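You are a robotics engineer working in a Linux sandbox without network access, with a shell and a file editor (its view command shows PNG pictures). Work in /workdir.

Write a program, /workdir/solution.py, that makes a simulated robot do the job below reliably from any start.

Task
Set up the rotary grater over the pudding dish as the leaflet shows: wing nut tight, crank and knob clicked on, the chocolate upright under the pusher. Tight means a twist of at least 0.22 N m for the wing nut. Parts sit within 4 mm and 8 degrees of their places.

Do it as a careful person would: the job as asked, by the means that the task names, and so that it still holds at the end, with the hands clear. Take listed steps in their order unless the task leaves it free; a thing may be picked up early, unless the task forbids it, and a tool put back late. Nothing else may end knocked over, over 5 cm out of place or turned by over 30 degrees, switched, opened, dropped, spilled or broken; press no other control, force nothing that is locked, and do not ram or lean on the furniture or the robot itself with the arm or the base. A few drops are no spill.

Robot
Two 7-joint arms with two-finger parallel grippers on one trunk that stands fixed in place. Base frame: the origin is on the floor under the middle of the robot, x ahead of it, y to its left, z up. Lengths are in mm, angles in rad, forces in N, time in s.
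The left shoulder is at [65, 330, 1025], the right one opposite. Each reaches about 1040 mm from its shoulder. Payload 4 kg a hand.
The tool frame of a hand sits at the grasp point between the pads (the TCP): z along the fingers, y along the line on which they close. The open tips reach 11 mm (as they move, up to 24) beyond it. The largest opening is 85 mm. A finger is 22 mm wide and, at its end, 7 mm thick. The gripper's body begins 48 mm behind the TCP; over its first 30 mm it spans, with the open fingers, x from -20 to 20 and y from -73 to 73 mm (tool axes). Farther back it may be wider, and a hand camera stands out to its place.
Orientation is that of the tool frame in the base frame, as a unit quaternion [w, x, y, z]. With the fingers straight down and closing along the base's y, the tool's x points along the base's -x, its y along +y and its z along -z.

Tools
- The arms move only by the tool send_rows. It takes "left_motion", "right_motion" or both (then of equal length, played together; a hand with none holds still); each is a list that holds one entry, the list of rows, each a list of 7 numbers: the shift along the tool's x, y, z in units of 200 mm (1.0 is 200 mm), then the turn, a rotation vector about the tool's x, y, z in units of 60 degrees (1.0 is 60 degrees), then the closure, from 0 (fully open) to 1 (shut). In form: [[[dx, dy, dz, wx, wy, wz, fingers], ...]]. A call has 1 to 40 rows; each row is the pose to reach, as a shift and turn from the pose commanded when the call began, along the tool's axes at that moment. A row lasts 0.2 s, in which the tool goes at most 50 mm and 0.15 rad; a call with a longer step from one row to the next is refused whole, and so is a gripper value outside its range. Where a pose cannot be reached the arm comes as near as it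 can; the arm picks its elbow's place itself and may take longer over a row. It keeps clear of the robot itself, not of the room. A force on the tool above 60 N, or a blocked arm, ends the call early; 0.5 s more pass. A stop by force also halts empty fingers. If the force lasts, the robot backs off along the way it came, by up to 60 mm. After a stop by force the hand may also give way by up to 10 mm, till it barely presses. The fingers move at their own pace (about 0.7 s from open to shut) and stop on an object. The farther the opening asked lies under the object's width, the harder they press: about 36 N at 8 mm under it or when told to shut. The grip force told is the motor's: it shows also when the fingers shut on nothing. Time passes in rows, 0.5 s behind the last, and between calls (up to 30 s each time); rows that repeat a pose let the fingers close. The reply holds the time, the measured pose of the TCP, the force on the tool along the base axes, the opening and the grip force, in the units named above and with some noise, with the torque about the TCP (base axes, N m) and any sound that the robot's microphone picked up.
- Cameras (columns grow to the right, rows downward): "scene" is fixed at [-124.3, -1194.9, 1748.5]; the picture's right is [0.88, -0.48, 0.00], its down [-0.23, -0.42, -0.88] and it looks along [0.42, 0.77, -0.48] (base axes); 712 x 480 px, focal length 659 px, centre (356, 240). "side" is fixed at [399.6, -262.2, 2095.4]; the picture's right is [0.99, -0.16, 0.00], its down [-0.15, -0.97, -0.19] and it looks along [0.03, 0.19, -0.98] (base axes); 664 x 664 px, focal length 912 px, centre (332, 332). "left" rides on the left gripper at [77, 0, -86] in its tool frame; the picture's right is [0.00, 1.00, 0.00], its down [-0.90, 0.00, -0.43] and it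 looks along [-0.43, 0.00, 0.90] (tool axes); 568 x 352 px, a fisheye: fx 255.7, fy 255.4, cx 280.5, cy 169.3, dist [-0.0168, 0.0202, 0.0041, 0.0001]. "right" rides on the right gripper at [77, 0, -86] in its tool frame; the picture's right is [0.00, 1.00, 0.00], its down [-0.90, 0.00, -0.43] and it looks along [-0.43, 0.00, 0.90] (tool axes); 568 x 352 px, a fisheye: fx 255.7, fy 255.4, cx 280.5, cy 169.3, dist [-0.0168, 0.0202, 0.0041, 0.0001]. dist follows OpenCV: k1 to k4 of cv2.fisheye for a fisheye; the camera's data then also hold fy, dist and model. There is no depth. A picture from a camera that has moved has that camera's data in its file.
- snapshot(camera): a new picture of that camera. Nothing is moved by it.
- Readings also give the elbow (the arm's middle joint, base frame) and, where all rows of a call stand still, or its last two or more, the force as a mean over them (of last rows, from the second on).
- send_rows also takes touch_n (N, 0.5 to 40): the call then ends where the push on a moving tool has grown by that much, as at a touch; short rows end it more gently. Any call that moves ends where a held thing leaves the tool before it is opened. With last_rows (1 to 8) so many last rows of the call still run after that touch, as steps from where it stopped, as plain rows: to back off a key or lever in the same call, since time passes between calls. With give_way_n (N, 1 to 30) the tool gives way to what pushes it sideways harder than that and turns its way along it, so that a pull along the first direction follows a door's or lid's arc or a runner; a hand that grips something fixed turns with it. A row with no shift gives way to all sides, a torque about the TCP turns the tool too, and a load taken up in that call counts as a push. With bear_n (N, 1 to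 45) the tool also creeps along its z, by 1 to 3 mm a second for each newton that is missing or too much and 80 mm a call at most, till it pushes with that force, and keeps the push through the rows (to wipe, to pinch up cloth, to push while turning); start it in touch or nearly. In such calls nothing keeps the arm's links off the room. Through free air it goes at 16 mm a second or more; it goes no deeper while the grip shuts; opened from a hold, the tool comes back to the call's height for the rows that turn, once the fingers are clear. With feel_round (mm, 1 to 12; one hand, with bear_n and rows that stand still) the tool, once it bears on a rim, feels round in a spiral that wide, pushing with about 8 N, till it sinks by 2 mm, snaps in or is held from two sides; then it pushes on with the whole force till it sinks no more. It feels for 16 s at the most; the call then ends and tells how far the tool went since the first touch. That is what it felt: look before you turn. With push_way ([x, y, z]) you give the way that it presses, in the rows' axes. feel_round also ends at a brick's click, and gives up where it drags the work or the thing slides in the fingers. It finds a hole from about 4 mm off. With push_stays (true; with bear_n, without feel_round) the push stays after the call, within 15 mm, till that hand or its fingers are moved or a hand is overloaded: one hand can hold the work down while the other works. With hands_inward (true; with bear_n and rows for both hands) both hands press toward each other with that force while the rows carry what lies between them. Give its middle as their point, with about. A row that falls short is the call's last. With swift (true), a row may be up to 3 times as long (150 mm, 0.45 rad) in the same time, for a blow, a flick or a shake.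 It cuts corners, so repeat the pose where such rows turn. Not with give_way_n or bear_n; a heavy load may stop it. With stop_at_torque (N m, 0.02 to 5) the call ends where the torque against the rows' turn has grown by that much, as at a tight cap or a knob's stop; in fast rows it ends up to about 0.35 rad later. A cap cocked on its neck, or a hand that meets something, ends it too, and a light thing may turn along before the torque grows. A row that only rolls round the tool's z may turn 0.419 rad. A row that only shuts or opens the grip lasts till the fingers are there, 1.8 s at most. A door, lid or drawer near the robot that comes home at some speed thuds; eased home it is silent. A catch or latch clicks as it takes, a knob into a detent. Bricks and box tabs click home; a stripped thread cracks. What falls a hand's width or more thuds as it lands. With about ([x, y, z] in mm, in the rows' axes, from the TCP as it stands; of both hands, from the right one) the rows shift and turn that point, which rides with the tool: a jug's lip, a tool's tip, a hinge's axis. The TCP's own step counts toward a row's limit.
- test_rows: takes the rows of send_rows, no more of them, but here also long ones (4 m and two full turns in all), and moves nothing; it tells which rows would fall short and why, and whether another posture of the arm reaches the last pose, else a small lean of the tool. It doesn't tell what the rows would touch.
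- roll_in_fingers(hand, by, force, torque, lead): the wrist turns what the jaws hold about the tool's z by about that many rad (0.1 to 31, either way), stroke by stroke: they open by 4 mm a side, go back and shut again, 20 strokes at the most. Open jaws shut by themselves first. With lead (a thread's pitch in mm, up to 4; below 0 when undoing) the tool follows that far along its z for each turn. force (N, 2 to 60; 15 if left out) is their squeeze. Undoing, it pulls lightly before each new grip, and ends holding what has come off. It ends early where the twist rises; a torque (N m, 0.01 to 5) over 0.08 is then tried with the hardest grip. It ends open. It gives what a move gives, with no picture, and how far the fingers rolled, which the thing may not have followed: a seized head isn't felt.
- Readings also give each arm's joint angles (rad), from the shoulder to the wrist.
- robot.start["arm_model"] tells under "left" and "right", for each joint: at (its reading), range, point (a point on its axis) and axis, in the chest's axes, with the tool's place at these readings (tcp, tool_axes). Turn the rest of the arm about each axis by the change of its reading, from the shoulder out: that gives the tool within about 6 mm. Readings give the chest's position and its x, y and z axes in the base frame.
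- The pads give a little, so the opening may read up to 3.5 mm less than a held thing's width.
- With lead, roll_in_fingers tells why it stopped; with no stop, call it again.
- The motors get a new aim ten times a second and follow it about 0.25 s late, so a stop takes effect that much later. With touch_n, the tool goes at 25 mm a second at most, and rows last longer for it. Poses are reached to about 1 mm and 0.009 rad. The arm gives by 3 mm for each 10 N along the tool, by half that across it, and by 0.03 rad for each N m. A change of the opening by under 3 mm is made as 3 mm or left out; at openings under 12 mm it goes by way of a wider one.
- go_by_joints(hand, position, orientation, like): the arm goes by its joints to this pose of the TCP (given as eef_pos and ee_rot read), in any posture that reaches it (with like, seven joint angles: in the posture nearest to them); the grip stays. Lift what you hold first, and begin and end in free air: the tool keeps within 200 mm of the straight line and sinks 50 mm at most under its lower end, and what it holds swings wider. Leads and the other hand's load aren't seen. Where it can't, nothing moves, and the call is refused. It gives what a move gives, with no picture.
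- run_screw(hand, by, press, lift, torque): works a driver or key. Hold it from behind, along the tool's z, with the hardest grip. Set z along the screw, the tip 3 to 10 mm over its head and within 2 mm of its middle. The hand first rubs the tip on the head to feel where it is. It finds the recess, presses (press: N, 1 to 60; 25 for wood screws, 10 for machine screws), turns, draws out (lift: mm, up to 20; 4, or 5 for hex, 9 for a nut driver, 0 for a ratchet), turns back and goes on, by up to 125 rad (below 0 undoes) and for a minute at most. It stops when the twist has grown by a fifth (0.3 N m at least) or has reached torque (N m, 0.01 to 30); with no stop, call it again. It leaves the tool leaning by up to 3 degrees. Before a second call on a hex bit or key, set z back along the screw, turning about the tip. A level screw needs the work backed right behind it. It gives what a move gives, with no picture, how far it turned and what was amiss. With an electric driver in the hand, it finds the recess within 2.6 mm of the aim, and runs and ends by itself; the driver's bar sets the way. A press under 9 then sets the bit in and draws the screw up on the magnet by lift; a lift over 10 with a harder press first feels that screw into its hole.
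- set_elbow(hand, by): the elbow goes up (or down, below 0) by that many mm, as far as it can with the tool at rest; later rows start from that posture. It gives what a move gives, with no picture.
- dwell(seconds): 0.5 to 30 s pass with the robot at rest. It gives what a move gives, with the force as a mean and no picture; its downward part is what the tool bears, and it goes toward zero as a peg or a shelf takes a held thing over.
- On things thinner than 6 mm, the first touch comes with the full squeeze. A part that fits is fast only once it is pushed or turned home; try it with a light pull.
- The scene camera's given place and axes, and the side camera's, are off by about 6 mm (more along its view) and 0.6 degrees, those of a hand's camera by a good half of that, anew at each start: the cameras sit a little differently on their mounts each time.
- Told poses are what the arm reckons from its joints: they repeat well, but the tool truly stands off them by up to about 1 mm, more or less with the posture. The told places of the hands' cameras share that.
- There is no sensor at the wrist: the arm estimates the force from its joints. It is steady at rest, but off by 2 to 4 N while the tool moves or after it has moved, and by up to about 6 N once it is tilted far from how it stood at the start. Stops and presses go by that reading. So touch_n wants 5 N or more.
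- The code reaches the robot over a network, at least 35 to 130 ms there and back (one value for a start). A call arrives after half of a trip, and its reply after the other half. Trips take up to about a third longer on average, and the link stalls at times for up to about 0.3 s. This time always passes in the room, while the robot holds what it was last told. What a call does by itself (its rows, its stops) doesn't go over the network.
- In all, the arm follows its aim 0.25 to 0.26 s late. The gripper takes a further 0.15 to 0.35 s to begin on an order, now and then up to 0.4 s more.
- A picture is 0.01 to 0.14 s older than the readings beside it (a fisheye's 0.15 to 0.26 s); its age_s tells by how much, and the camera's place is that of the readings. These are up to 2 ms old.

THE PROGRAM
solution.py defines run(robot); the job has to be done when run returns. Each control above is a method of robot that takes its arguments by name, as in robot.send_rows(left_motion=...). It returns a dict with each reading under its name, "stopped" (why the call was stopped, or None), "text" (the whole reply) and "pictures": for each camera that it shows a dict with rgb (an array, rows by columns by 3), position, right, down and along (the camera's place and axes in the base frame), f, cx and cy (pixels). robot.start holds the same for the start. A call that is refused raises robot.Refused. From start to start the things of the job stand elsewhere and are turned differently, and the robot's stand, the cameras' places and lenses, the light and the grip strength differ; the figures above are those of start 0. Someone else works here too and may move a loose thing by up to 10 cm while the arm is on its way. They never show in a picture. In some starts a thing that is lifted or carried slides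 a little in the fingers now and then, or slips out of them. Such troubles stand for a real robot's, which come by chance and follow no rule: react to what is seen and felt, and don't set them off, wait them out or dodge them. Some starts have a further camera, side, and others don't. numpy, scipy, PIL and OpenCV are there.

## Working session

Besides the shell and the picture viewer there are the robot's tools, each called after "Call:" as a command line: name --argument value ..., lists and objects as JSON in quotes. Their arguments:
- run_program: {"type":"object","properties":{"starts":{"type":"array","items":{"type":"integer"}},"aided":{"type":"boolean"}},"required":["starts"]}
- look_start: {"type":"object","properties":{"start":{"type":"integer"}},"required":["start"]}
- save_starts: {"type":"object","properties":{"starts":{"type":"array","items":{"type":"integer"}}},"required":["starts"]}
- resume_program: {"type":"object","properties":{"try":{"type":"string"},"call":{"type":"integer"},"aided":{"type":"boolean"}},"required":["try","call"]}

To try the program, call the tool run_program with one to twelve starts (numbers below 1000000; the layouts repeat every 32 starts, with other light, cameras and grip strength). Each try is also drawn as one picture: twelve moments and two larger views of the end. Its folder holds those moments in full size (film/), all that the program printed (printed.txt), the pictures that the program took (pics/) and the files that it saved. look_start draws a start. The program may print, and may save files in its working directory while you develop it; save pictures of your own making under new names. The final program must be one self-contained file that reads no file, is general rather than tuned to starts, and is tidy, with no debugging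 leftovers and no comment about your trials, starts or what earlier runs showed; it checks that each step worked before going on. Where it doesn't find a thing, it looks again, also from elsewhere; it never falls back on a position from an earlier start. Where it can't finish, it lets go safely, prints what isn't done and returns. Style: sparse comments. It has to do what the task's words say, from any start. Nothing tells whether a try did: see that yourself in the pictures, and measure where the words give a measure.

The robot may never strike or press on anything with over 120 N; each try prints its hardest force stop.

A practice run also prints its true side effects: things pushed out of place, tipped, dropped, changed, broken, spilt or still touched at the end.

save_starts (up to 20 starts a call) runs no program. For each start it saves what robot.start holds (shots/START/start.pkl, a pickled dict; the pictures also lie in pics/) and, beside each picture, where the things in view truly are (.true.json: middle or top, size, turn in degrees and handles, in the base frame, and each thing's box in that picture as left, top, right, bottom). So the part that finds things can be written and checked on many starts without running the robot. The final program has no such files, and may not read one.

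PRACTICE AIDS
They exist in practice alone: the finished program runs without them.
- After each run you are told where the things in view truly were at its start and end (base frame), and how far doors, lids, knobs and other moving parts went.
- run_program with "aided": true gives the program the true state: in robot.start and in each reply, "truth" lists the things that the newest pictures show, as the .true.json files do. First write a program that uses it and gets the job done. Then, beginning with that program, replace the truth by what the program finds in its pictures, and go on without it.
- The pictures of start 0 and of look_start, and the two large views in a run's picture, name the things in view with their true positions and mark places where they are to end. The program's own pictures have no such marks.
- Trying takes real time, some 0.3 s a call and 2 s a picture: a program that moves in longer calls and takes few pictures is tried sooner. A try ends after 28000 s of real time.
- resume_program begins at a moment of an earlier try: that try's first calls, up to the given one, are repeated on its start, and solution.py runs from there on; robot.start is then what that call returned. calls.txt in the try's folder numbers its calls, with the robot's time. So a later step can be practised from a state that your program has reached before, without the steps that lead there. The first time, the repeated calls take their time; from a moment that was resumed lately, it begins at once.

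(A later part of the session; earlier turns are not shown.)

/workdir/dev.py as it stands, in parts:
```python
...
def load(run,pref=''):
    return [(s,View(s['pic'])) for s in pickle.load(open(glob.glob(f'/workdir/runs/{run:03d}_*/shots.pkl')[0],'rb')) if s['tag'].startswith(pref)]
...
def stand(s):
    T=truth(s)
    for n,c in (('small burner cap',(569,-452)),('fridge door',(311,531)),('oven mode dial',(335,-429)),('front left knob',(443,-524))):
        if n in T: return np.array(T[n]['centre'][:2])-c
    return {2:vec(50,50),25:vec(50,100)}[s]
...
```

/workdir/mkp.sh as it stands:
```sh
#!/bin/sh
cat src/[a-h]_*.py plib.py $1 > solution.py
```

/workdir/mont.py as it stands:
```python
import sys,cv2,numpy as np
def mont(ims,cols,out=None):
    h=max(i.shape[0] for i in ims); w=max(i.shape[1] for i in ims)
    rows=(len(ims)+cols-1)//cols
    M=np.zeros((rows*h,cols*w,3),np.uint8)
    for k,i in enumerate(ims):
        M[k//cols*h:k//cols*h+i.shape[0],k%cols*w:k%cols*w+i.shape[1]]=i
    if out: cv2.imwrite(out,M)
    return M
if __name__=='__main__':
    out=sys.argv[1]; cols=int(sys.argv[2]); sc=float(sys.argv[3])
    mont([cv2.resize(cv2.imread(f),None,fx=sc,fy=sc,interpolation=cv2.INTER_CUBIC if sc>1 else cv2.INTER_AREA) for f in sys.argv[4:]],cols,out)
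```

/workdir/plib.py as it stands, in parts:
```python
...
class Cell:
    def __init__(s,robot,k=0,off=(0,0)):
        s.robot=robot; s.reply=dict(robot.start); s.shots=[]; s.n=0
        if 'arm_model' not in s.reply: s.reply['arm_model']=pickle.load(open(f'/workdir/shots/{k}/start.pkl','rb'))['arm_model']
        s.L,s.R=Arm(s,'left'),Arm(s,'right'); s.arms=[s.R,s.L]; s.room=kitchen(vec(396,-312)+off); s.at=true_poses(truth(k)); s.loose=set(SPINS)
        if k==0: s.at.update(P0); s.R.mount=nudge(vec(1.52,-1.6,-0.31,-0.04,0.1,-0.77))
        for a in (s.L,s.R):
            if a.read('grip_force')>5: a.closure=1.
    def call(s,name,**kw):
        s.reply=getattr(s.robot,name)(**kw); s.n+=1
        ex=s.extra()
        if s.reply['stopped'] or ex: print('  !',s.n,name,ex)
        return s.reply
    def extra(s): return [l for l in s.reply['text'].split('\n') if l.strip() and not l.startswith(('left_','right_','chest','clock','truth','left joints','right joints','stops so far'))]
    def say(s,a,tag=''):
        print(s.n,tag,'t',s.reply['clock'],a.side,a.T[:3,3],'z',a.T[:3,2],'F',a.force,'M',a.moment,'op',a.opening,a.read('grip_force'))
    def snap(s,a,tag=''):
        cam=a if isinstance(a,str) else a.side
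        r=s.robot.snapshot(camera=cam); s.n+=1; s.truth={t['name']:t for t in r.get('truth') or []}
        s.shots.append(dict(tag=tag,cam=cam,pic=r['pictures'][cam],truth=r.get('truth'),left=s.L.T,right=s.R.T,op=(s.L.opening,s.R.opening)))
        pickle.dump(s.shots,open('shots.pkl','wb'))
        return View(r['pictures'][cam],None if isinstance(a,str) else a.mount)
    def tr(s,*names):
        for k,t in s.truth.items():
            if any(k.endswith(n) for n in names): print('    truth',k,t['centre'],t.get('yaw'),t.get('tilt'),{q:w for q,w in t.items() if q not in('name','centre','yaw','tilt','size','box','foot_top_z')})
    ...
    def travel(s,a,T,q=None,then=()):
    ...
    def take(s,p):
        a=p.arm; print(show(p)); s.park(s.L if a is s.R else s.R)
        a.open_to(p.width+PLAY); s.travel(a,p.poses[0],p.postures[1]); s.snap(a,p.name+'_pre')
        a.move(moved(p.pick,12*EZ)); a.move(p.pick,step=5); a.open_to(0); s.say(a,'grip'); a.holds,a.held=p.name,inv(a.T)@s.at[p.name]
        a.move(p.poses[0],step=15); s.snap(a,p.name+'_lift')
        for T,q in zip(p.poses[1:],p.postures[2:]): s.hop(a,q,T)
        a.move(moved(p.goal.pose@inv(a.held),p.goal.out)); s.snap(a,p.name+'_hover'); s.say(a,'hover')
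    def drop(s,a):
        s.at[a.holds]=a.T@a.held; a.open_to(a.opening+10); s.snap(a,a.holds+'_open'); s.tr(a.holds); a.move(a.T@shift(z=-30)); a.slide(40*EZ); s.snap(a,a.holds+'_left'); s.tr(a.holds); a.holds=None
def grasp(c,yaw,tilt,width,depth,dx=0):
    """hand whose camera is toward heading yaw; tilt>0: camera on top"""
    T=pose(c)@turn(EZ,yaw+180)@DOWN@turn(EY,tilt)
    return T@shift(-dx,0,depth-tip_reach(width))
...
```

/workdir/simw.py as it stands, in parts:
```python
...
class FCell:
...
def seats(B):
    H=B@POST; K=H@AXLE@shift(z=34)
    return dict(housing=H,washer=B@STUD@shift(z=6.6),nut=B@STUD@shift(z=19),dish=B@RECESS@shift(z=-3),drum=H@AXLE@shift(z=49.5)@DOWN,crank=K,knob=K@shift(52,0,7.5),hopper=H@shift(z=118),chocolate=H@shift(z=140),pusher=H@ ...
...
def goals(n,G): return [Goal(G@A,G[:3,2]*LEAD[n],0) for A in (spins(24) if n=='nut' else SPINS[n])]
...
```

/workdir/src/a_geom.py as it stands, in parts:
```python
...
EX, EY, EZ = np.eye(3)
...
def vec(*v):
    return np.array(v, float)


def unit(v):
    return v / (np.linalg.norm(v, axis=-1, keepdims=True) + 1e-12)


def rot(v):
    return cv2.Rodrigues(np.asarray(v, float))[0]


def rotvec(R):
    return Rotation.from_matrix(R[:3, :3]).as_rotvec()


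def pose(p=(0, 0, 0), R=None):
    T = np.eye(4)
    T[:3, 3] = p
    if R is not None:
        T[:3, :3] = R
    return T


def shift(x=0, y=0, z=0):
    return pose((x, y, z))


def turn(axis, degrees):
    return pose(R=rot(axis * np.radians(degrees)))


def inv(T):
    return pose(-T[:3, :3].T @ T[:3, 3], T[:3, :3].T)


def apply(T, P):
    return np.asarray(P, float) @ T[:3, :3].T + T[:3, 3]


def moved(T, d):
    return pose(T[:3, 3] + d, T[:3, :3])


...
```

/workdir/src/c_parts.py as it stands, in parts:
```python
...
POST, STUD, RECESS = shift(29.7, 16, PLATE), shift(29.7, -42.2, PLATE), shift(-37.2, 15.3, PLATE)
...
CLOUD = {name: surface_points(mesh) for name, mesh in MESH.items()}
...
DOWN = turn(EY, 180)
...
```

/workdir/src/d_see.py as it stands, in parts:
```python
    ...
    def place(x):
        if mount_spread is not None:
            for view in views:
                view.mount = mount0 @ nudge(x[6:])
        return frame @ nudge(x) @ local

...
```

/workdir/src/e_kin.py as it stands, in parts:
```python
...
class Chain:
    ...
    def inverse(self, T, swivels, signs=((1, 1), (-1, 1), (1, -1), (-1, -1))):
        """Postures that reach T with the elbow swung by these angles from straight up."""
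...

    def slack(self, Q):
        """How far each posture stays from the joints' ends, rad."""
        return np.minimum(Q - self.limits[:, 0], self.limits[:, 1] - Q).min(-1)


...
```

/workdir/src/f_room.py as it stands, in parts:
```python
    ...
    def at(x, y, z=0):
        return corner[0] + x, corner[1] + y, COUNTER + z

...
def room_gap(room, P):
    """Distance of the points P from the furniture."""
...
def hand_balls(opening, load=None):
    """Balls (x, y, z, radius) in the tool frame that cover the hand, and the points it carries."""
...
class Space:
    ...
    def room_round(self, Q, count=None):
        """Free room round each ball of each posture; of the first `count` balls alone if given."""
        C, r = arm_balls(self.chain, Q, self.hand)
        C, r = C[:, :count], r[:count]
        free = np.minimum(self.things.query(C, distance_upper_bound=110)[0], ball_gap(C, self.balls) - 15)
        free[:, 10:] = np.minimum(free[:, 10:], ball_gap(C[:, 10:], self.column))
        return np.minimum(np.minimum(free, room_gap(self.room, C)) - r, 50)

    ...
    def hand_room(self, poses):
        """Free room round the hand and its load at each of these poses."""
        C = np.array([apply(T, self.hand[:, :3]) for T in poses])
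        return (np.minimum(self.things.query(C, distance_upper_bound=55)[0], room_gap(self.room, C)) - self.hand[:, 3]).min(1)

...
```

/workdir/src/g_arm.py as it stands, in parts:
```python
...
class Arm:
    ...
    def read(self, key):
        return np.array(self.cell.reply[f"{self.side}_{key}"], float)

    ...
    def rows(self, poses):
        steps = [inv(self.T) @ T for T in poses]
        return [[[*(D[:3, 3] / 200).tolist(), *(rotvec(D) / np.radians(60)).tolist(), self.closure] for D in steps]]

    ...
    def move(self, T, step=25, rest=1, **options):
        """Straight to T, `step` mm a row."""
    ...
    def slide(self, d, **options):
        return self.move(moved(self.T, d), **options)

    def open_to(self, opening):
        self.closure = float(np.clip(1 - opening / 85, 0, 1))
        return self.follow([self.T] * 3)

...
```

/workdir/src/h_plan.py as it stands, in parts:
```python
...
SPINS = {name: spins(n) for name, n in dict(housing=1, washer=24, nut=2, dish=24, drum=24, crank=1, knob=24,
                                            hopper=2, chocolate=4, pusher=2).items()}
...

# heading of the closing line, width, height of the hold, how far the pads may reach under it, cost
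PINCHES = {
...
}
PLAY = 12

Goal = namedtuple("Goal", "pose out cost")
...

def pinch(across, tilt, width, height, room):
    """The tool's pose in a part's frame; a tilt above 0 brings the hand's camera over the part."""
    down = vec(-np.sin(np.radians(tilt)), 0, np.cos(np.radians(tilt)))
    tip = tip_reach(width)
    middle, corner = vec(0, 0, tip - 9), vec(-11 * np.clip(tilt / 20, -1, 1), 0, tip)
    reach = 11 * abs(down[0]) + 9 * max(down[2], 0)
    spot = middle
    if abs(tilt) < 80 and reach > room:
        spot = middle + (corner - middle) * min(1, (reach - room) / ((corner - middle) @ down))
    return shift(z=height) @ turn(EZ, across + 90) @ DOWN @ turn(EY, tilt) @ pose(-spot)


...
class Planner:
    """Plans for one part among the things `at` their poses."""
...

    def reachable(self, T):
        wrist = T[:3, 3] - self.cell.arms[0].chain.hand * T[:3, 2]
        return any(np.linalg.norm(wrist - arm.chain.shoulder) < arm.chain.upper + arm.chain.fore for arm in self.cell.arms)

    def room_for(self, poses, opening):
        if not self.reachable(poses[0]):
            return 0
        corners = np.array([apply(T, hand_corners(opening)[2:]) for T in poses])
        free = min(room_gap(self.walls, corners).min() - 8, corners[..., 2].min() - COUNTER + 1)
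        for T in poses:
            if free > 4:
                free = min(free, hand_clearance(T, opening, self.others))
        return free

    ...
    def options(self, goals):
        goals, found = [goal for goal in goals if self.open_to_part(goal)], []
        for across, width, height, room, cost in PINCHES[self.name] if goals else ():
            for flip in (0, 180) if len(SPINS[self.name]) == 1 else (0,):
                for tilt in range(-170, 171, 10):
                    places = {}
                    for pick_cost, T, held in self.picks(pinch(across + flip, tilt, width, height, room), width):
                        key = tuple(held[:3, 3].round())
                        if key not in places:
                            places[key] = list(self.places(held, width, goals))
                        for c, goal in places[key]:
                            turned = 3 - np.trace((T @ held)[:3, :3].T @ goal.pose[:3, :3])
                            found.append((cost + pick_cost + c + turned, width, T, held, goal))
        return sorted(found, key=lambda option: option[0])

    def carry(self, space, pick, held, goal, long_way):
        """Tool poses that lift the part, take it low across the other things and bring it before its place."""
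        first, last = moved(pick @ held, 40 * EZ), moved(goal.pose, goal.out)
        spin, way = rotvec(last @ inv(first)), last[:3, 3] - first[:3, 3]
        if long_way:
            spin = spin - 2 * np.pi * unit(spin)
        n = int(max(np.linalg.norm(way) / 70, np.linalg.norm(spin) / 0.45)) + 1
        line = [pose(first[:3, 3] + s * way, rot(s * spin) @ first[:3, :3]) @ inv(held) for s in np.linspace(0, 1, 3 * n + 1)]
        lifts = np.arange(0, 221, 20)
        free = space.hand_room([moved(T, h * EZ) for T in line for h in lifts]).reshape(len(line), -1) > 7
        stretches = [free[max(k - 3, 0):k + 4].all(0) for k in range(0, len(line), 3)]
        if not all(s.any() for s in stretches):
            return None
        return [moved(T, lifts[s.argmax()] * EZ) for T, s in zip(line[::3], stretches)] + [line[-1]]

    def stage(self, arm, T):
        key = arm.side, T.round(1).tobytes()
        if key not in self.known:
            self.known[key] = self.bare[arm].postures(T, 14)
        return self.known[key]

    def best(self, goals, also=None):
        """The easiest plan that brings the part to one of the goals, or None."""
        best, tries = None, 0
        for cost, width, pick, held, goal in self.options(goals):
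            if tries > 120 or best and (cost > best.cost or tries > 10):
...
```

Call:
run_program --starts '[23]' --aided true

```text
start 23: the program ran to its end; ended at 48 s after 27 calls; force stops 0; side effects: none; picture: runs/023_start23/film.png
truly, at the start (base frame, mm): grater base middle [508.0, 0.0, 927.0], turned 96.0 degrees; grater housing middle [435.0, 185.0, 965.0], turned -140.0 degrees; thick washer middle [409.0, -72.0, 904.0], turned 84.0 degrees; pudding dish middle [550.0, 188.0, 918.0], turned 4.0 degrees; grater drum middle [645.0, 112.0, 929.0], turned -96.0 degrees; grater hopper middle [666.0, 11.0, 920.0], turned -126.0 degrees; chocolate chunk middle [387.0, -145.0, 915.0], turned -50.0 degrees; grater pusher middle [661.0, -212.0, 928.0], turned 54.0 degrees; wing nut middle [643.0, -90.0, 909.0], turned 75.0 degrees; grater crank middle [573.0, -185.0, 915.0], turned -102.0 degrees; crank knob middle [449.0, -135.0, 912.0], turned 8.0 degrees; small burner cap middle [569.0, -402.0, 931.0], turned -90.0 degrees; small burner crown middle [569.0, -402.0, 923.0], turned -90.0 degrees; pan support middle [569.0, -402.0, 931.0], turned -90.0 degrees; front left knob middle [443.0, -474.0, 921.0], turned to 0.0 degrees (shut 0.0, open 160.0); drum rest middle [645.0, 115.0, 906.0], turned -88.0 degrees
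truly, at the end (base frame, mm): grater base middle [509.0, 2.0, 927.0], turned -84.0 degrees; grater housing middle [435.0, 185.0, 965.0], turned -140.0 degrees; thick washer middle [409.0, -72.0, 904.0], turned 84.0 degrees; pudding dish middle [550.0, 188.0, 918.0], turned 4.0 degrees; grater drum middle [645.0, 112.0, 929.0], turned -96.0 degrees; grater hopper middle [666.0, 11.0, 920.0], turned -126.0 degrees; chocolate chunk middle [387.0, -145.0, 915.0], turned -50.0 degrees; grater pusher middle [661.0, -212.0, 928.0], turned 54.0 degrees; wing nut middle [643.0, -90.0, 909.0], turned 75.0 degrees; grater crank middle [573.0, -185.0, 915.0], turned -102.0 degrees; crank knob middle [449.0, -135.0, 912.0], turned 8.0 degrees; drum rest middle [645.0, 115.0, 906.0], turned -88.0 degrees; top left drawer unit drawer middle [578.0, 8.0, 780.0], slid to 0.0 (shut 0.0, open 470.0); grater leaflet middle [816.0, 18.0, 1033.0], turned -90.0 degrees; fridge door middle [311.0, 581.0, 1262.0], turned to 0.0 degrees (shut 0.0, open 112.0); small burner cap middle [569.0, -402.0, 931.0], turned -90.0 degrees
truly, parts that move: front left knob turns from 0 (shut) to 160 (open) degrees: 0 at the start, 0 to 0 on the way, 0 at the end; fridge door turns from 0 (shut) to 112 (open) degrees: 0 at the start, 0 to 0 on the way, 0 at the end; top left drawer unit drawer slides from 0 (shut) to 470 (open) mm: 0 at the start, 0 to 0 on the way, 0 at the end; second left drawer unit drawer slides from 0 (shut) to 470 (open) mm: 0 at the start, 0 to 0 on the way, 0 at the end
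10 at t 20.2 right [489.8  27.9 946.9] z [-0. -0. -1.] F [0.9 0.1 0.8] M [-0.08  0.03 -0.03] op 45.3 0.1
11 grip t 22.0 right [489.5  27.9 946.8] z [-0. -0. -1.] F [-0.7 -0.3  0.9] M [ 0.   -0.05 -0.03] op 22.1 34.3
12 lift t 23.3 right [489.5  27.9 946.8] z [ 0.  0. -1.] F [ 1.   0.5 -6.1] M [-0.18  0.29  0.21] op 22.1 34.8
    truth grater base [508.0, 0.0, 927.0] 96.0 0 {}
14 lift t 24.8 right [489.5  27.9 946.9] z [-0. -0. -1.] F [  0.4   0.5 -13.9] M [0.09 0.02 0.05] op 22.1 34.5
    truth grater base [508.0, 0.0, 927.0] 96.0 0 {}
16 lift t 26.2 right [489.7  27.7 947.9] z [-0.  0. -1.] F [  1.1   0.  -18. ] M [0.18 0.21 0.07] op 22.1 34.7
    truth grater base [508.0, 0.0, 928.0] 96.0 1 {}
18 lift t 27.6 right [489.8  27.1 951.5] z [-0.  0. -1.] F [  1.5  -1.  -19.2] M [ 0.17  0.27 -0.08] op 22.1 35.5
    truth grater base [509.0, 0.0, 930.0] 96.0 2 {}
20 up t 31.2 right [ 489.4   28.1 1028.9] z [-0.01 -0.   -1.  ] F [ -0.6  -0.3 -23.4] M [ 0.48  0.24 -0.23] op 22.1 35.1
    truth grater base [507.0, 7.0, 986.0] 95.0 36 {}
22 turned t 39.1 right [ 526.2  -27.8 1028.7] z [ 0.01  0.   -1.  ] F [  0.1  -1.1 -21.7] M [ 0.08 -0.13 -0.17] op 22.1 34.3
    truth grater base [509.0, -8.0, 981.0] -86.0 43 {}
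24 down t 43.2 right [528.5 -30.2 957.3] z [ 0.01  0.02 -1.  ] F [-0.5 -5.8 -4.4] M [0.34 0.   0.17] op 22.1 34.8
    truth grater base [509.0, 2.0, 927.0] -84.0 0 {}
```

```bash
cd /workdir
cat > v/t7.py <<'E'
from simw import *
k,n=7,'nut'
c=FCell(k); S=seats(c.at['base'])
for m in S:
    if m==n: break
    c.at[m]=S[m]; c.loose.discard(m)
P=Planner(c,n,c.at); G=goals(n,S[n]); O=P.options(G)
cost,width,pick,held,goal=O[0]; arm=c.arms[0]
space=c.space(arm,P.others,hand_balls(width,apply(held,CLOUD[n])))
T=P.carry(space,pick,held,goal,0)[0]; print(T,space.hand_room([T]))
Q=arm.chain.inverse(T,np.arange(-130,131,10)); print(len(Q)); print(space.room_round(Q)[:3].round())
E
./py v/t7.py
```

```text
[[  -0.38    0.91   -0.14  659.18]
 [   0.86    0.41    0.31   22.34]
 [   0.34   -0.     -0.94 1049.47]
 [   0.      0.      0.      1.  ]] [108.37]
0
[]
```

```bash
cd /workdir && python - <<'E'
s=open('src/h_plan.py').read()
a=s.index("    def carry("); b=s.index("    def stage(")
s=s[:a]+'''    def carry(self, space, pick, held, goal, long_way):
        """Tool poses that lift the part, take it low across the counter and bring it before its place."""
        first, last = moved(pick @ held, 40 * EZ), moved(goal.pose, goal.out)
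        spin, way = rotvec(last @ inv(first)), last[:3, 3] - first[:3, 3]
        if long_way:
            spin = spin - 2 * np.pi * unit(spin)
        lifts, found = np.arange(0, 221, 20), []
        for bend in (0, 70, -70, 140, -140):
            n = int(max(np.hypot(np.linalg.norm(way), 2.3 * bend) / 70, np.linalg.norm(spin) / 0.45)) + 1
            s = np.linspace(0, 1, 3 * n + 1)[:, None]
            track = first[:3, 3] + s * way + 4 * s * (1 - s) * bend * unit(np.cross(EZ, way))
            if bend and not self.cell.over_counter(track[1:-1], 20).all():
                continue
            line = np.array([pose(p, rot(t * spin) @ first[:3, :3]) @ inv(held) for p, t in zip(track, s)])
            grid = np.array([shift(z=h) for h in lifts]) @ line[:, None]
            free = (space.hand_room(grid) > 7) & space.chain.within_reach(grid)
            stretches = [free[max(k - 3, 0):k + 4].all(0) for k in range(0, len(line), 3)]
            if all(stretch.any() for stretch in stretches):
                poses = [column[stretch.argmax()] for column, stretch in zip(grid[::3], stretches)]
                found.append((np.mean([(T @ held)[2, 3] for T in poses]) + 0.15 * abs(bend), poses + [line[-1]]))
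                if found[-1][0] < track[:, 2].mean() + 35:
                    break
        return min(found, key=lambda f: f[0])[1] if found else None

'''+s[b:]
s=s.replace('''    def reachable(self, T):
        wrist = T[:3, 3] - self.cell.arms[0].chain.hand * T[:3, 2]
        return any(np.linalg.norm(wrist - arm.chain.shoulder) < arm.chain.upper + arm.chain.fore for arm in self.cell.arms)

''','')
s=s.replace("if not self.reachable(poses[0]):","if not any(arm.chain.within_reach(poses[0]) for arm in self.cell.arms):")
s=s.replace("free = min(room_gap(self.walls, corners).min() - 8,","free = min(room_gap(self.walls, corners).min() - 4,")
a=s.index("# heading of the closing line"); b=s.index("PLAY = 12")
s=s[:a]+'''
def across(heading, height):
    return shift(z=height) @ turn(EZ, heading + 90) @ DOWN


def endwise(height):
    return shift(z=height) @ turn(EX, 90)


# the tool's pose in the part, the width there, how far the pads may reach beyond, cost
PINCHES = {
    "housing": [(across(90, 122), 37.2, 9, 0), (across(0, 124), 42.2, 5, 10), (across(90, 89.7), 56, 15, 20),
                (across(90, 42), 32, 15, 20), (across(0, 42), 32, 15, 20)],
    "washer": [(across(0, 5.5), 21.6, 4.2, 0)],
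    "nut": [(across(90, 6), 16, 4.7, 0), (across(0, 13), 34, 9, 12)],
    "dish": [(across(0, 29), 57.4, 10, 0)],
    "drum": [(across(0, 90), 52.6, 11, 0)],
    "crank": [(across(90, 11), 25, 9.5, 0)] + [(across(a, 13.5), 25, 5, 5) for a in (0, 30, 60, 120, 150)],
    "knob": [(across(0, 14), 20.6, 12, 0), (endwise(17.5), 35, 15, 15)],
    "hopper": [(across(90, 29), 42.3, 12, 0), (across(0, 29), 47.3, 12, 0)],
    "chocolate": [(across(0, 25), 22.2, 5, 0)],
    "pusher": [(across(90, 29), 26.6, 6, 0), (across(0, 29), 31.2, 6, 0)],
}
'''+s[b:]
s=s.replace("def pinch(across, tilt, width, height, room):","def pinch(frame, tilt, width, room):")
s=s.replace("return shift(z=height) @ turn(EZ, across + 90) @ DOWN @ turn(EY, tilt) @ pose(-spot)","return frame @ turn(EY, tilt) @ pose(-spot)")
s=s.replace("for across, width, height, room, cost in PINCHES","for frame, width, room, cost in PINCHES")
s=s.replace("pinch(across + flip, tilt, width, height, room)","pinch(frame @ turn(EZ, flip), tilt, width, room)")
open('src/h_plan.py','w').write(s)
s=open('src/e_kin.py').read()
s=s.replace('''    def slack(self, Q):''','''    def within_reach(self, T):
        return np.linalg.norm(T[..., :3, 3] - self.hand * T[..., :3, 2] - self.shoulder, axis=-1) < self.upper + self.fore - 8

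    def slack(self, Q):''')
open('src/e_kin.py','w').write(s)
s=open('src/f_room.py').read()
s=s.replace('''        C = np.array([apply(T, self.hand[:, :3]) for T in poses])
''','''        C = self.hand[:, :3] @ np.swapaxes(poses[..., :3, :3], -1, -2) + poses[..., None, :3, 3]
''').replace("- self.hand[:, 3]).min(1)","- self.hand[:, 3]).min(-1)")
open('src/f_room.py','w').write(s)
oc='''    def over_counter(s,P,m=0):
        P=P[...,:2]-s.corner
        return (P[...,0]>-48+m)&(P[...,0]<302-m)&(P[...,1]>m)&(P[...,1]<525-m)
'''
s=open('simw.py').read()
s=s.replace("        s.loose=set(SPINS)\n","        s.loose=set(SPINS); s.corner=vec(396,-312)+stand(k)\n"+oc)
open('simw.py','w').write(s)
s=open('plib.py').read()
s=s.replace("s.loose=set(SPINS)\n","s.loose=set(SPINS); s.corner=vec(396,-312)+off\n").replace("    def call(s,name",oc+"    def call(s,name")
open('plib.py','w').write(s)
E
export OMP_NUM_THREADS=1 OPENBLAS_NUM_THREADS=1; (./py simw.py 0 7 > v/o1.txt 2>&1 &  ./py simw.py 30 6 > v/o2.txt 2>&1; wait); cat v/o1.txt v/o2.txt
cat > p11.py <<'E'
def run(robot):
    c=Cell(robot); R,L=c.R,c.L
    S=seats(c.at['base']); H=S['housing']
    for n in ('housing','washer','nut','drum'): c.at[n]=S[n]; c.loose.discard(n)
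    c.at['nut']=c.at['base']@STUD@shift(z=14.6)@turn(EZ,240)
    way=H[:3,0]
    L.slide(-way*1.5); L.open_to(72); L.slide(EZ*90)
    def relay(n,G):
        p=Planner(c,n,c.at).best([Goal(G@A,25*EZ,0) for A in SPINS[n]]); c.take(p); a=p.arm
        a.move(moved(p.goal.pose@inv(a.held),-2*EZ),step=5,touch_n=6); c.say(a,'down'); c.drop(a)
    relay('pusher',pose((440,130,900))@turn(EZ,-100))
    relay('crank',pose((630,-140,900))@turn(EZ,60))
    p=Planner(c,'crank',c.at).best(goals('crank',S['crank'])); c.take(p); a=p.arm; c.tr('crank','drum')
    goal=p.goal.pose@inv(a.held)
    a.move(moved(goal,way*20),step=8); c.snap(a,'chover2'); c.tr('crank','drum'); print('want',apply(S['crank'],(23.5,0,35)))
    for k in range(7):
        a.move(moved(goal,way*(17.5-2.5*k)),step=4); c.say(a,f'in{k} {(a.T[:3,3]-goal[:3,3])@way:.1f}'); c.snap(a,'cin'); c.tr('crank','drum')
        if a.force@way>8: break
E
./mkp.sh p11.py
```

```text
== 0 [0. 0.] -90 34s houR | wasR | nutR | disL | druL | **crank NONE** | **knob blocked by ['pusher']** | hopR | choR | pusR
== 7 [ 50. 100.] -84 34s houL | wasR | **nut blocked by ['chocolate', 'pusher']** | disL | druL | craR | knoR | hopR | chocolate l c31 w22 lean 10/10 | pusR
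== 30 [  0. 150.] -91 30s houL | wasR | nutR | disL | druL | craR | **knob blocked by ['pusher']** | hopL | choL | pusL
== 6 [100. 100.] -87 29s houL | wasR | nutL | disL | druL | craR | knoR | **hopper NONE** | choL | pusR
```

Call:
resume_program --try "018_start0" --call 413 --aided true

```text
start 0: the program ran to its end; ended at 725 s after 101 calls; force stops 0; side effects: gr crank is still touched; picture: runs/024_start0/film.png
truly, at the start (base frame, mm): grater base middle [499.0, -32.0, 927.0], turned -90.0 degrees; grater housing middle [428.0, 128.0, 965.0], turned -53.0 degrees; thick washer middle [652.0, -74.0, 904.0], turned -180.0 degrees; pudding dish middle [564.0, 151.0, 918.0], turned -103.0 degrees; grater drum middle [612.0, 45.0, 929.0], turned -87.0 degrees; grater hopper middle [489.0, -254.0, 920.0], turned -102.0 degrees; chocolate chunk middle [403.0, -68.0, 915.0], turned -31.0 degrees; grater pusher middle [517.0, -161.0, 928.0], turned -103.0 degrees; wing nut middle [419.0, -202.0, 909.0], turned -116.0 degrees; grater crank middle [600.0, -114.0, 915.0], turned -72.0 degrees; crank knob middle [579.0, -226.0, 912.0], turned -137.0 degrees; drum rest middle [612.0, 48.0, 906.0], turned -79.0 degrees; fridge door middle [311.0, 531.0, 1262.0], turned to 0.0 degrees (shut 0.0, open 112.0)
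truly, at the end (base frame, mm): grater base middle [499.0, -32.0, 927.0], turned -90.0 degrees; grater housing middle [492.0, -64.0, 983.0], turned -90.0 degrees; thick washer middle [456.0, -62.0, 929.0], turned 144.0 degrees; pudding dish middle [564.0, 151.0, 918.0], turned -103.0 degrees; grater drum middle [515.0, -63.0, 1007.0], turned -57.0 degrees; grater hopper middle [489.0, -254.0, 920.0], turned -102.0 degrees; chocolate chunk middle [403.0, -68.0, 915.0], turned -31.0 degrees; grater pusher middle [432.0, 111.0, 928.0], turned 145.0 degrees; wing nut middle [457.0, -62.0, 942.0], turned 151.0 degrees; grater crank middle [514.0, -114.0, 983.0], turned 82.0 degrees; crank knob middle [579.0, -226.0, 912.0], turned -137.0 degrees; drum rest middle [612.0, 48.0, 906.0], turned -79.0 degrees; top left drawer unit drawer middle [578.0, -42.0, 780.0], slid to 0.0 (shut 0.0, open 470.0); grater leaflet middle [795.0, -52.0, 1033.0], turned -91.0 degrees; fridge door middle [311.0, 531.0, 1262.0], turned to 0.0 degrees (shut 0.0, open 112.0); small burner cap middle [569.0, -452.0, 931.0], turned -90.0 degrees
truly, parts that move: fridge door turns from 0 (shut) to 112 (open) degrees: 0 at the start, 0 to 0 on the way, 0 at the end; top left drawer unit drawer slides from 0 (shut) to 470 (open) mm: 0 at the start, 0 to 0 on the way, 0 at the end; front left knob turns from 0 (shut) to 160 (open) degrees: 0 at the start, 0 to 0 on the way, 0 at the end; back left knob turns from 0 (shut) to 160 (open) degrees: 0 at the start, 0 to 0 on the way, 0 at the end; second left drawer unit drawer slides from 0 (shut) to 470 (open) mm: 0 at the start, 0 to 0 on the way, 0 at the end
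2.7] M [0.17 0.19 0.5 ] op 24.4 36.4
    truth grater drum [515.0, -63.0, 1007.0] -43.0 90 {}
    truth grater crank [515.0, -141.0, 984.0] 70.0 90 {}
  ! 86 send_rows ['hardest press of base, trunk or arm so far: 57 N']
    truth grater drum [515.0, -63.0, 1007.0] -43.0 90 {}
    truth grater crank [514.0, -131.0, 983.0] 74.0 90 {}
want [ 514.74 -131.04  984.2 ]
  ! 88 send_rows ['hardest press of base, trunk or arm so far: 57 N']
88 in0 17.7 t 718.0 right [ 514.3 -148.1 1008.4] z [ 0.17  0.94 -0.3 ] F [0.2 1.3 4.5] M [-0.18  0.3   0.58] op 24.4 35.7
    truth grater drum [515.0, -63.0, 1007.0] -43.0 90 {}
    truth grater crank [515.0, -129.0, 983.0] 76.0 90 {}
  ! 90 send_rows ['hardest press of base, trunk or arm so far: 57 N']
90 in1 15.1 t 719.1 right [ 513.1 -145.5 1007.5] z [ 0.17  0.94 -0.29] F [1.3 2.4 2.1] M [0.13 0.37 0.68] op 24.4 35.7
    truth grater drum [515.0, -63.0, 1007.0] -43.0 90 {}
    truth grater crank [514.0, -126.0, 983.0] 69.0 91 {}
  ! 92 send_rows ['hardest press of base, trunk or arm so far: 57 N']
92 in2 12.2 t 720.2 right [ 513.8 -142.6 1008.8] z [ 0.17  0.94 -0.3 ] F [ 0.5 -1.8  2.2] M [0.18 0.18 0.56] op 24.4 36.0
    truth grater drum [515.0, -63.0, 1007.0] -43.0 90 {}
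    truth grater crank [515.0, -123.0, 984.0] 77.0 90 {}
  ! 94 send_rows ['hardest press of base, trunk or arm so far: 57 N']
94 in3 9.7 t 721.3 right [ 513.7 -140.1 1007.9] z [ 0.16  0.94 -0.3 ] F [ 1.  -0.3  2.7] M [0.21 0.1  0.52] op 24.4 35.9
    truth grater drum [515.0, -63.0, 1007.0] -26.0 90 {}
    truth grater crank [515.0, -121.0, 983.0] 12.0 90 {}
  ! 96 send_rows ['hardest press of base, trunk or arm so far: 57 N']
96 in4 7.9 t 722.5 right [ 513.3 -138.3 1008.8] z [ 0.17  0.94 -0.3 ] F [ 1.8 -0.2  2.1] M [0.25 0.2  0.62] op 24.4 35.3
    truth grater drum [515.0, -63.0, 1007.0] -35.0 90 {}
    truth grater crank [514.0, -119.0, 984.0] 78.0 90 {}
  ! 98 send_rows ['hardest press of base, trunk or arm so far: 57 N']
98 in5 4.8 t 723.5 right [ 514.  -135.2 1008.1] z [ 0.17  0.94 -0.29] F [2.6 0.4 1.6] M [0.3  0.18 0.76] op 24.4 35.4
    truth grater drum [515.0, -63.0, 1007.0] -63.0 90 {}
    truth grater crank [515.0, -116.0, 983.0] 69.0 91 {}
  ! 100 send_rows ['hardest press of base, trunk or arm so far: 57 N']
100 in6 2.4 t 724.6 right [ 513.7 -132.8 1007.8] z [ 0.16  0.94 -0.3 ] F [-0.8  0.3  2.4] M [0.21 0.08 0.43] op 24.4 35.6
    truth grater drum [515.0, -63.0, 1007.0] -56.0 90 {}
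    truth grater crank [514.0, -114.0, 983.0] 82.0 90 {}
```

```bash
cd /workdir && sed -i "s/'stops so far'))/'stops so far','hardest press'))/" plib.py; grep -v "hardest press" runs/024*/printed.txt | head -32 | cut -c1-220; tail -3 runs/024*/calls.txt; cat > v/t8.py <<'E'
from dev import *
ims=[cv2.resize(v.pic['rgb'][...,::-1],None,fx=0.75,fy=0.75,interpolation=cv2.INTER_AREA) for s,v in load(int(sys.argv[1]))]
print([s['tag'] for s,v in load(int(sys.argv[1]))])
sel=[ims[int(i)] for i in sys.argv[2:]] or ims[:12]
mont(sel,3,'v/a.png')
E
./py v/t8.py 24 0 2 4 5 7 9 10 12 20
```

```text
pusher r c4 w27 lean 20/20
17 grip t 616.5 right [ 516.8 -162.5  949.1] z [ 0.07  0.33 -0.94] F [ 0.4 -0.1  4.6] M [ 0.13 -0.03  0.06] op 26.7 36.0
27 hover t 632.3 right [437.5 123.1 976.4] z [ 0.28 -0.19 -0.94] F [-1.4  5.5 -0.5] M [-0.63 -0.2  -0.16] op 26.7 36.0
28 down t 633.3 right [434.2 120.8 976.4] z [ 0.28 -0.2  -0.94] F [-1.8  0.5  1.4] M [-0.01 -0.16  0.09] op 26.7 35.0
    truth grater pusher [435.0, 120.0, 928.0] 145.0 0 {}
    truth grater pusher [432.0, 111.0, 928.0] 145.0 0 {}
crank r c22 w25 lean 10/10
43 grip t 653.6 right [592.1 -91.9 934.6] z [-0.17  0.04 -0.99] F [-1.5  1.6  4. ] M [-0.16 -0.25  0.06] op 24.8 35.1
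54 hover t 668.1 right [ 629.9 -140.7  959.5] z [ 0.09 -0.15 -0.98] F [-1.6  2.1  1.8] M [-0.01 -0.22  0.06] op 24.8 35.7
55 down t 670.2 right [ 629.7 -139.6  934.3] z [ 0.09 -0.14 -0.99] F [-2.   0.9  4.1] M [ 0.01 -0.3   0.13] op 24.8 36.1
    truth grater crank [642.0, -119.0, 915.0] 60.0 0 {}
    truth grater crank [642.0, -119.0, 915.0] 60.0 0 {}
crank r c22 w25 lean 20/73
73 grip t 700.1 right [ 630.5 -140.6  934. ] z [-0.    0.35 -0.94] F [0.  0.4 3. ] M [ 0.26 -0.12  0.17] op 24.4 35.9
85 hover t 715.5 right [ 514.6 -160.3 1009. ] z [ 0.16  0.94 -0.3 ] F [1.  1.3 2.7] M [0.17 0.19 0.5 ] op 24.4 36.4
    truth grater drum [515.0, -63.0, 1007.0] -43.0 90 {}
    truth grater crank [515.0, -141.0, 984.0] 70.0 90 {}
    truth grater drum [515.0, -63.0, 1007.0] -43.0 90 {}
    truth grater crank [514.0, -131.0, 983.0] 74.0 90 {}
want [ 514.74 -131.04  984.2 ]
88 in0 17.7 t 718.0 right [ 514.3 -148.1 1008.4] z [ 0.17  0.94 -0.3 ] F [0.2 1.3 4.5] M [-0.18  0.3   0.58] op 24.4 35.7
    truth grater drum [515.0, -63.0, 1007.0] -43.0 90 {}
    truth grater crank [515.0, -129.0, 983.0] 76.0 90 {}
90 in1 15.1 t 719.1 right [ 513.1 -145.5 1007.5] z [ 0.17  0.94 -0.29] F [1.3 2.4 2.1] M [0.13 0.37 0.68] op 24.4 35.7
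    truth grater drum [515.0, -63.0, 1007.0] -43.0 90 {}
    truth grater crank [514.0, -126.0, 983.0] 69.0 91 {}
92 in2 12.2 t 720.2 right [ 513.8 -142.6 1008.8] z [ 0.17  0.94 -0.3 ] F [ 0.5 -1.8  2.2] M [0.18 0.18 0.56] op 24.4 36.0
    truth grater drum [515.0, -63.0, 1007.0] -43.0 90 {}
    truth grater crank [515.0, -123.0, 984.0] 77.0 90 {}
94 in3 9.7 t 721.3 right [ 513.7 -140.1 1007.9] z [ 0.16  0.94 -0.3 ] F [ 1.  -0.3  2.7] M [0.21 0.1  0.52] op 24.4 35.9
    truth grater drum [515.0, -63.0, 1007.0] -26.0 90 {}
    truth grater crank [515.0, -121.0, 983.0] 12.0 90 {}
512 723.6 s snapshot
513 724.6 s send_rows
514 724.7 s snapshot
['pusher_pre', 'pusher_lift', 'pusher_hover', 'pusher_open', 'pusher_left', 'crank_pre', 'crank_lift', 'crank_hover', 'crank_open', 'crank_left', 'crank_pre', 'crank_lift', 'crank_hover', 'chover2', 'cin', 'cin', 'cin', 'cin', 'cin', 'cin', 'cin']
```

View /workdir/v/a.png

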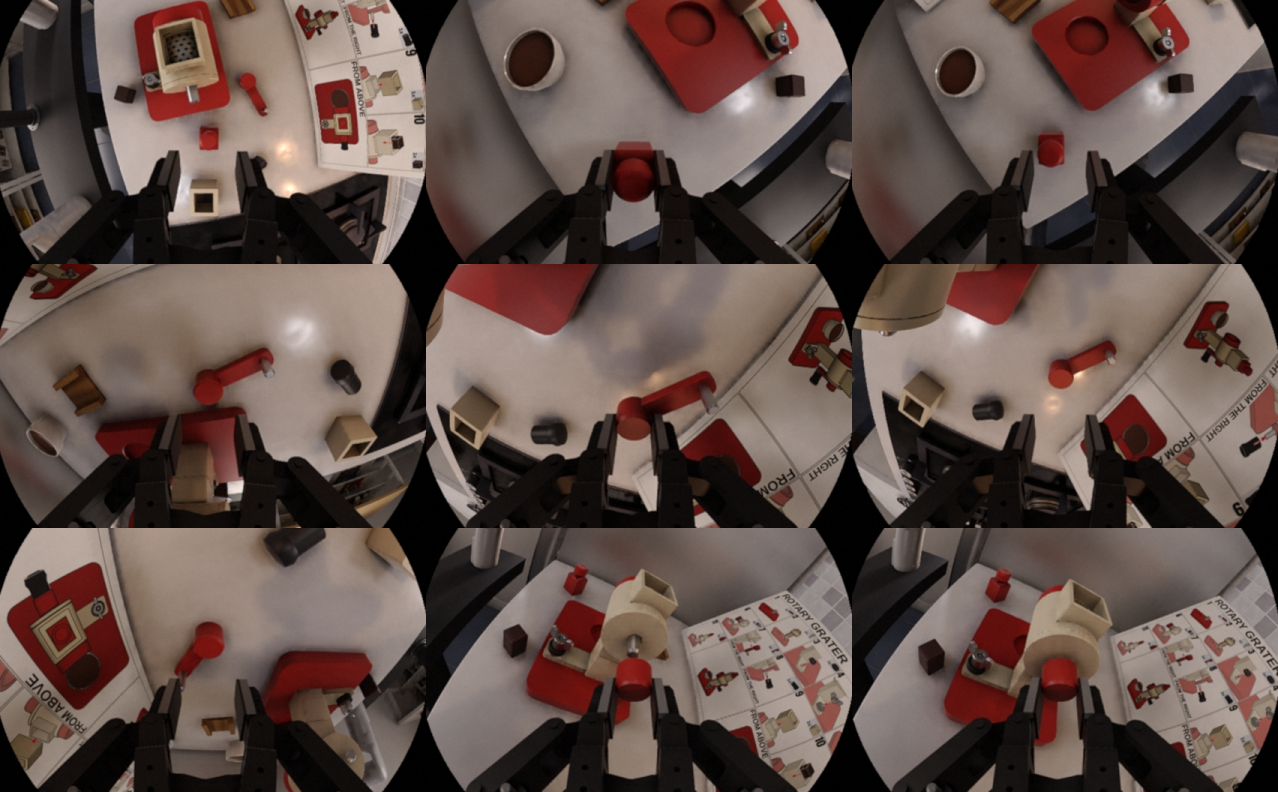

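```bash
cd /workdir && grep "! 28" runs/024*/printed.txt; cat > p12.py <<'E'
def run(robot):
    c=Cell(robot); R,L=c.R,c.L
    S=seats(c.at['base']); H=S['housing']; way=H[:3,0]
    T0=R.T
    for k in range(1,9):
        R.move(moved(T0,-way*1.5*k),step=4,rest=3); c.say(R,f'in {(R.T[:3,3]-T0[:3,3])@way+2.4:.1f}'); c.snap(R,'cin'); c.tr('crank','drum','base')
E
./mkp.sh p12.py
```

```text
  ! 28 send_rows ['the right wrist leant on something, up to 59 N', 'hardest press of base, trunk or arm so far: 57 N', 'stopped in row 2 (right hand): the arm was blocked (hand on something outside); the commanded pose is now the measured one']
```

Call:
resume_program --try "024_start0" --call 513 --aided true

```text
start 0: the program ran to its end; ended at 737 s after 16 calls; force stops 0; side effects: gr crank is still touched; picture: runs/025_start0/film.png
truly, at the start (base frame, mm): grater base middle [499.0, -32.0, 927.0], turned -90.0 degrees; grater housing middle [428.0, 128.0, 965.0], turned -53.0 degrees; thick washer middle [652.0, -74.0, 904.0], turned -180.0 degrees; pudding dish middle [564.0, 151.0, 918.0], turned -103.0 degrees; grater drum middle [612.0, 45.0, 929.0], turned -87.0 degrees; grater hopper middle [489.0, -254.0, 920.0], turned -102.0 degrees; chocolate chunk middle [403.0, -68.0, 915.0], turned -31.0 degrees; grater pusher middle [517.0, -161.0, 928.0], turned -103.0 degrees; wing nut middle [419.0, -202.0, 909.0], turned -116.0 degrees; grater crank middle [600.0, -114.0, 915.0], turned -72.0 degrees; crank knob middle [579.0, -226.0, 912.0], turned -137.0 degrees; drum rest middle [612.0, 48.0, 906.0], turned -79.0 degrees; fridge door middle [311.0, 531.0, 1262.0], turned to 0.0 degrees (shut 0.0, open 112.0)
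truly, at the end (base frame, mm): grater base middle [499.0, -27.0, 927.0], turned -89.0 degrees; grater housing middle [494.0, -59.0, 983.0], turned -89.0 degrees; thick washer middle [457.0, -59.0, 929.0], turned 145.0 degrees; pudding dish middle [564.0, 151.0, 918.0], turned -103.0 degrees; grater drum middle [516.0, -56.0, 1007.0], turned -89.0 degrees; grater hopper middle [489.0, -254.0, 920.0], turned -102.0 degrees; chocolate chunk middle [403.0, -68.0, 915.0], turned -31.0 degrees; grater pusher middle [432.0, 111.0, 928.0], turned 145.0 degrees; wing nut middle [458.0, -58.0, 942.0], turned 152.0 degrees; grater crank middle [514.0, -105.0, 983.0], turned -179.0 degrees; crank knob middle [579.0, -226.0, 912.0], turned -137.0 degrees; drum rest middle [612.0, 48.0, 906.0], turned -79.0 degrees; top left drawer unit drawer middle [578.0, -42.0, 780.0], slid to 0.0 (shut 0.0, open 470.0); grater leaflet middle [795.0, -52.0, 1033.0], turned -91.0 degrees; fridge door middle [311.0, 531.0, 1262.0], turned to 0.0 degrees (shut 0.0, open 112.0); small burner cap middle [569.0, -452.0, 931.0], turned -90.0 degrees
truly, parts that move: fridge door turns from 0 (shut) to 112 (open) degrees: 0 at the start, 0 to 0 on the way, 0 at the end; top left drawer unit drawer slides from 0 (shut) to 470 (open) mm: 0 at the start, 0 to 0 on the way, 0 at the end; front left knob turns from 0 (shut) to 160 (open) degrees: 0 at the start, 0 to 0 on the way, 0 at the end; back left knob turns from 0 (shut) to 160 (open) degrees: 0 at the start, 0 to 0 on the way, 0 at the end; second left drawer unit drawer slides from 0 (shut) to 470 (open) mm: 0 at the start, 0 to 0 on the way, 0 at the end
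1 in 0.6 t 726.0 right [ 513.7 -131.  1008.2] z [ 0.16  0.94 -0.3 ] F [2.  0.1 3.2] M [0.12 0.12 0.7 ] op 24.4 36.0
    truth grater base [499.0, -32.0, 927.0] -90.0 0 {}
    truth grater drum [515.0, -63.0, 1007.0] -35.0 90 {}
    truth grater crank [514.0, -112.0, 983.0] 83.0 90 {}
3 in 0.2 t 727.5 right [ 513.9 -130.6 1008.1] z [ 0.16  0.94 -0.3 ] F [1.8 0.6 1.9] M [0.28 0.13 0.74] op 24.4 35.9
    truth grater base [499.0, -32.0, 927.0] -90.0 0 {}
    truth grater drum [514.0, -62.0, 1007.0] -36.0 90 {}
    truth grater crank [515.0, -111.0, 983.0] 85.0 90 {}
5 in -1.5 t 729.0 right [ 514.  -128.9 1008.2] z [ 0.16  0.94 -0.3 ] F [1.5 1.2 3. ] M [-0.09  0.17  0.71] op 24.4 35.9
    truth grater base [499.0, -32.0, 927.0] -90.0 0 {}
    truth grater drum [514.0, -61.0, 1007.0] -63.0 90 {}
    truth grater crank [515.0, -110.0, 983.0] 95.0 90 {}
7 in -1.5 t 730.5 right [ 514.  -128.9 1008.2] z [ 0.16  0.94 -0.3 ] F [ 0.7 -1.5  3.4] M [-0.08  0.17  0.71] op 24.4 36.0
    truth grater base [499.0, -32.0, 927.0] -90.0 0 {}
    truth grater drum [514.0, -61.0, 1007.0] -81.0 90 {}
    truth grater crank [515.0, -110.0, 983.0] 98.0 90 {}
9 in -1.6 t 732.2 right [ 514.  -128.8 1008.1] z [ 0.17  0.94 -0.3 ] F [-0.7 -7.1  6.1] M [-0.03  0.17  0.71] op 24.4 35.4
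    truth grater base [499.0, -32.0, 927.0] -90.0 0 {}
    truth grater drum [514.0, -61.0, 1007.0] -30.0 90 {}
    truth grater crank [515.0, -110.0, 983.0] 58.0 90 {}
11 in -2.8 t 733.9 right [ 514.8 -127.6 1008. ] z [ 0.17  0.94 -0.3 ] F [ -0.2 -15.7   7. ] M [0.2  0.18 0.86] op 24.4 35.6
    truth grater base [499.0, -31.0, 927.0] -90.0 0 {}
    truth grater drum [515.0, -60.0, 1007.0] -34.0 90 {}
    truth grater crank [515.0, -109.0, 983.0] -179.0 90 {}
13 in -8.0 t 735.6 right [ 516.5 -122.4 1007.7] z [ 0.16  0.94 -0.3 ] F [  7.  -13.9   3.6] M [0.31 0.12 0.98] op 24.4 35.8
    truth grater base [500.0, -28.0, 927.0] -89.0 0 {}
    truth grater drum [516.0, -56.0, 1007.0] -31.0 90 {}
    truth grater crank [515.0, -105.0, 983.0] -179.0 90 {}
15 in -8.7 t 737.1 right [ 515.4 -121.7 1007.5] z [ 0.16  0.94 -0.3 ] F [  7.  -12.1   2.7] M [0.37 0.04 0.71] op 24.4 35.7
    truth grater base [499.0, -27.0, 927.0] -89.0 0 {}
    truth grater drum [516.0, -56.0, 1007.0] -89.0 90 {}
    truth grater crank [514.0, -105.0, 983.0] -179.0 90 {}
```

```bash
cd /workdir && sed -i "s/a.holds,a.held=p.name,inv(a.T)@s.at\[p.name\]/a.holds,a.held=p.name,inv(a.T)@p.pick@p.held/" plib.py && cat > p13.py <<'E'
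def run(robot):
    c=Cell(robot); R,L=c.R,c.L
    S=seats(c.at['base']); H=S['housing']; way=H[:3,0]
    for n in ('housing','washer','nut','drum','crank'): c.at[n]=S[n]; c.loose.discard(n)
    c.at['pusher']=pose((432,111,900))@turn(EZ,145)
    G=S['drum']@turn(EZ,0)@pinch(across(0,96+11.5),90,36,11)
    if G[2,2]>0: G=S['drum']@pinch(across(0,96+11.5),-90,36,11)
    G=grasp(apply(S['drum'],(0,0,96+11.5)),-90,0,36,12)
    L.open_to(36); c.travel(L,moved(G,-way*8+EZ*80),then=[G]); L.move(moved(G,-way*8)); c.snap(L,'back'); L.move(G,step=3); c.say(L,'back'); c.snap(L,'back')
    TL,TR=L.T,R.T
    for k in range(1,12):
        c.call('send_rows',left_motion=L.rows([moved(TL,way*0.6*k)]*3),right_motion=R.rows([moved(TR,-way*1.3*k)]*3))
        print(k,'R',round((R.T[:3,3]-TR[:3,3])@way+2.4,1),round(R.force@way,1),'L',round((L.T[:3,3]-TL[:3,3])@way,1),round(L.force@way,1),R.opening); c.snap(L,'cin'); c.tr('crank','drum','base')
        if 'click' in c.reply['text'] or R.force@way>35: print(c.reply['text']); print(c.reply.keys()); break
E
./mkp.sh p13.py
```

```text
(no output)
```

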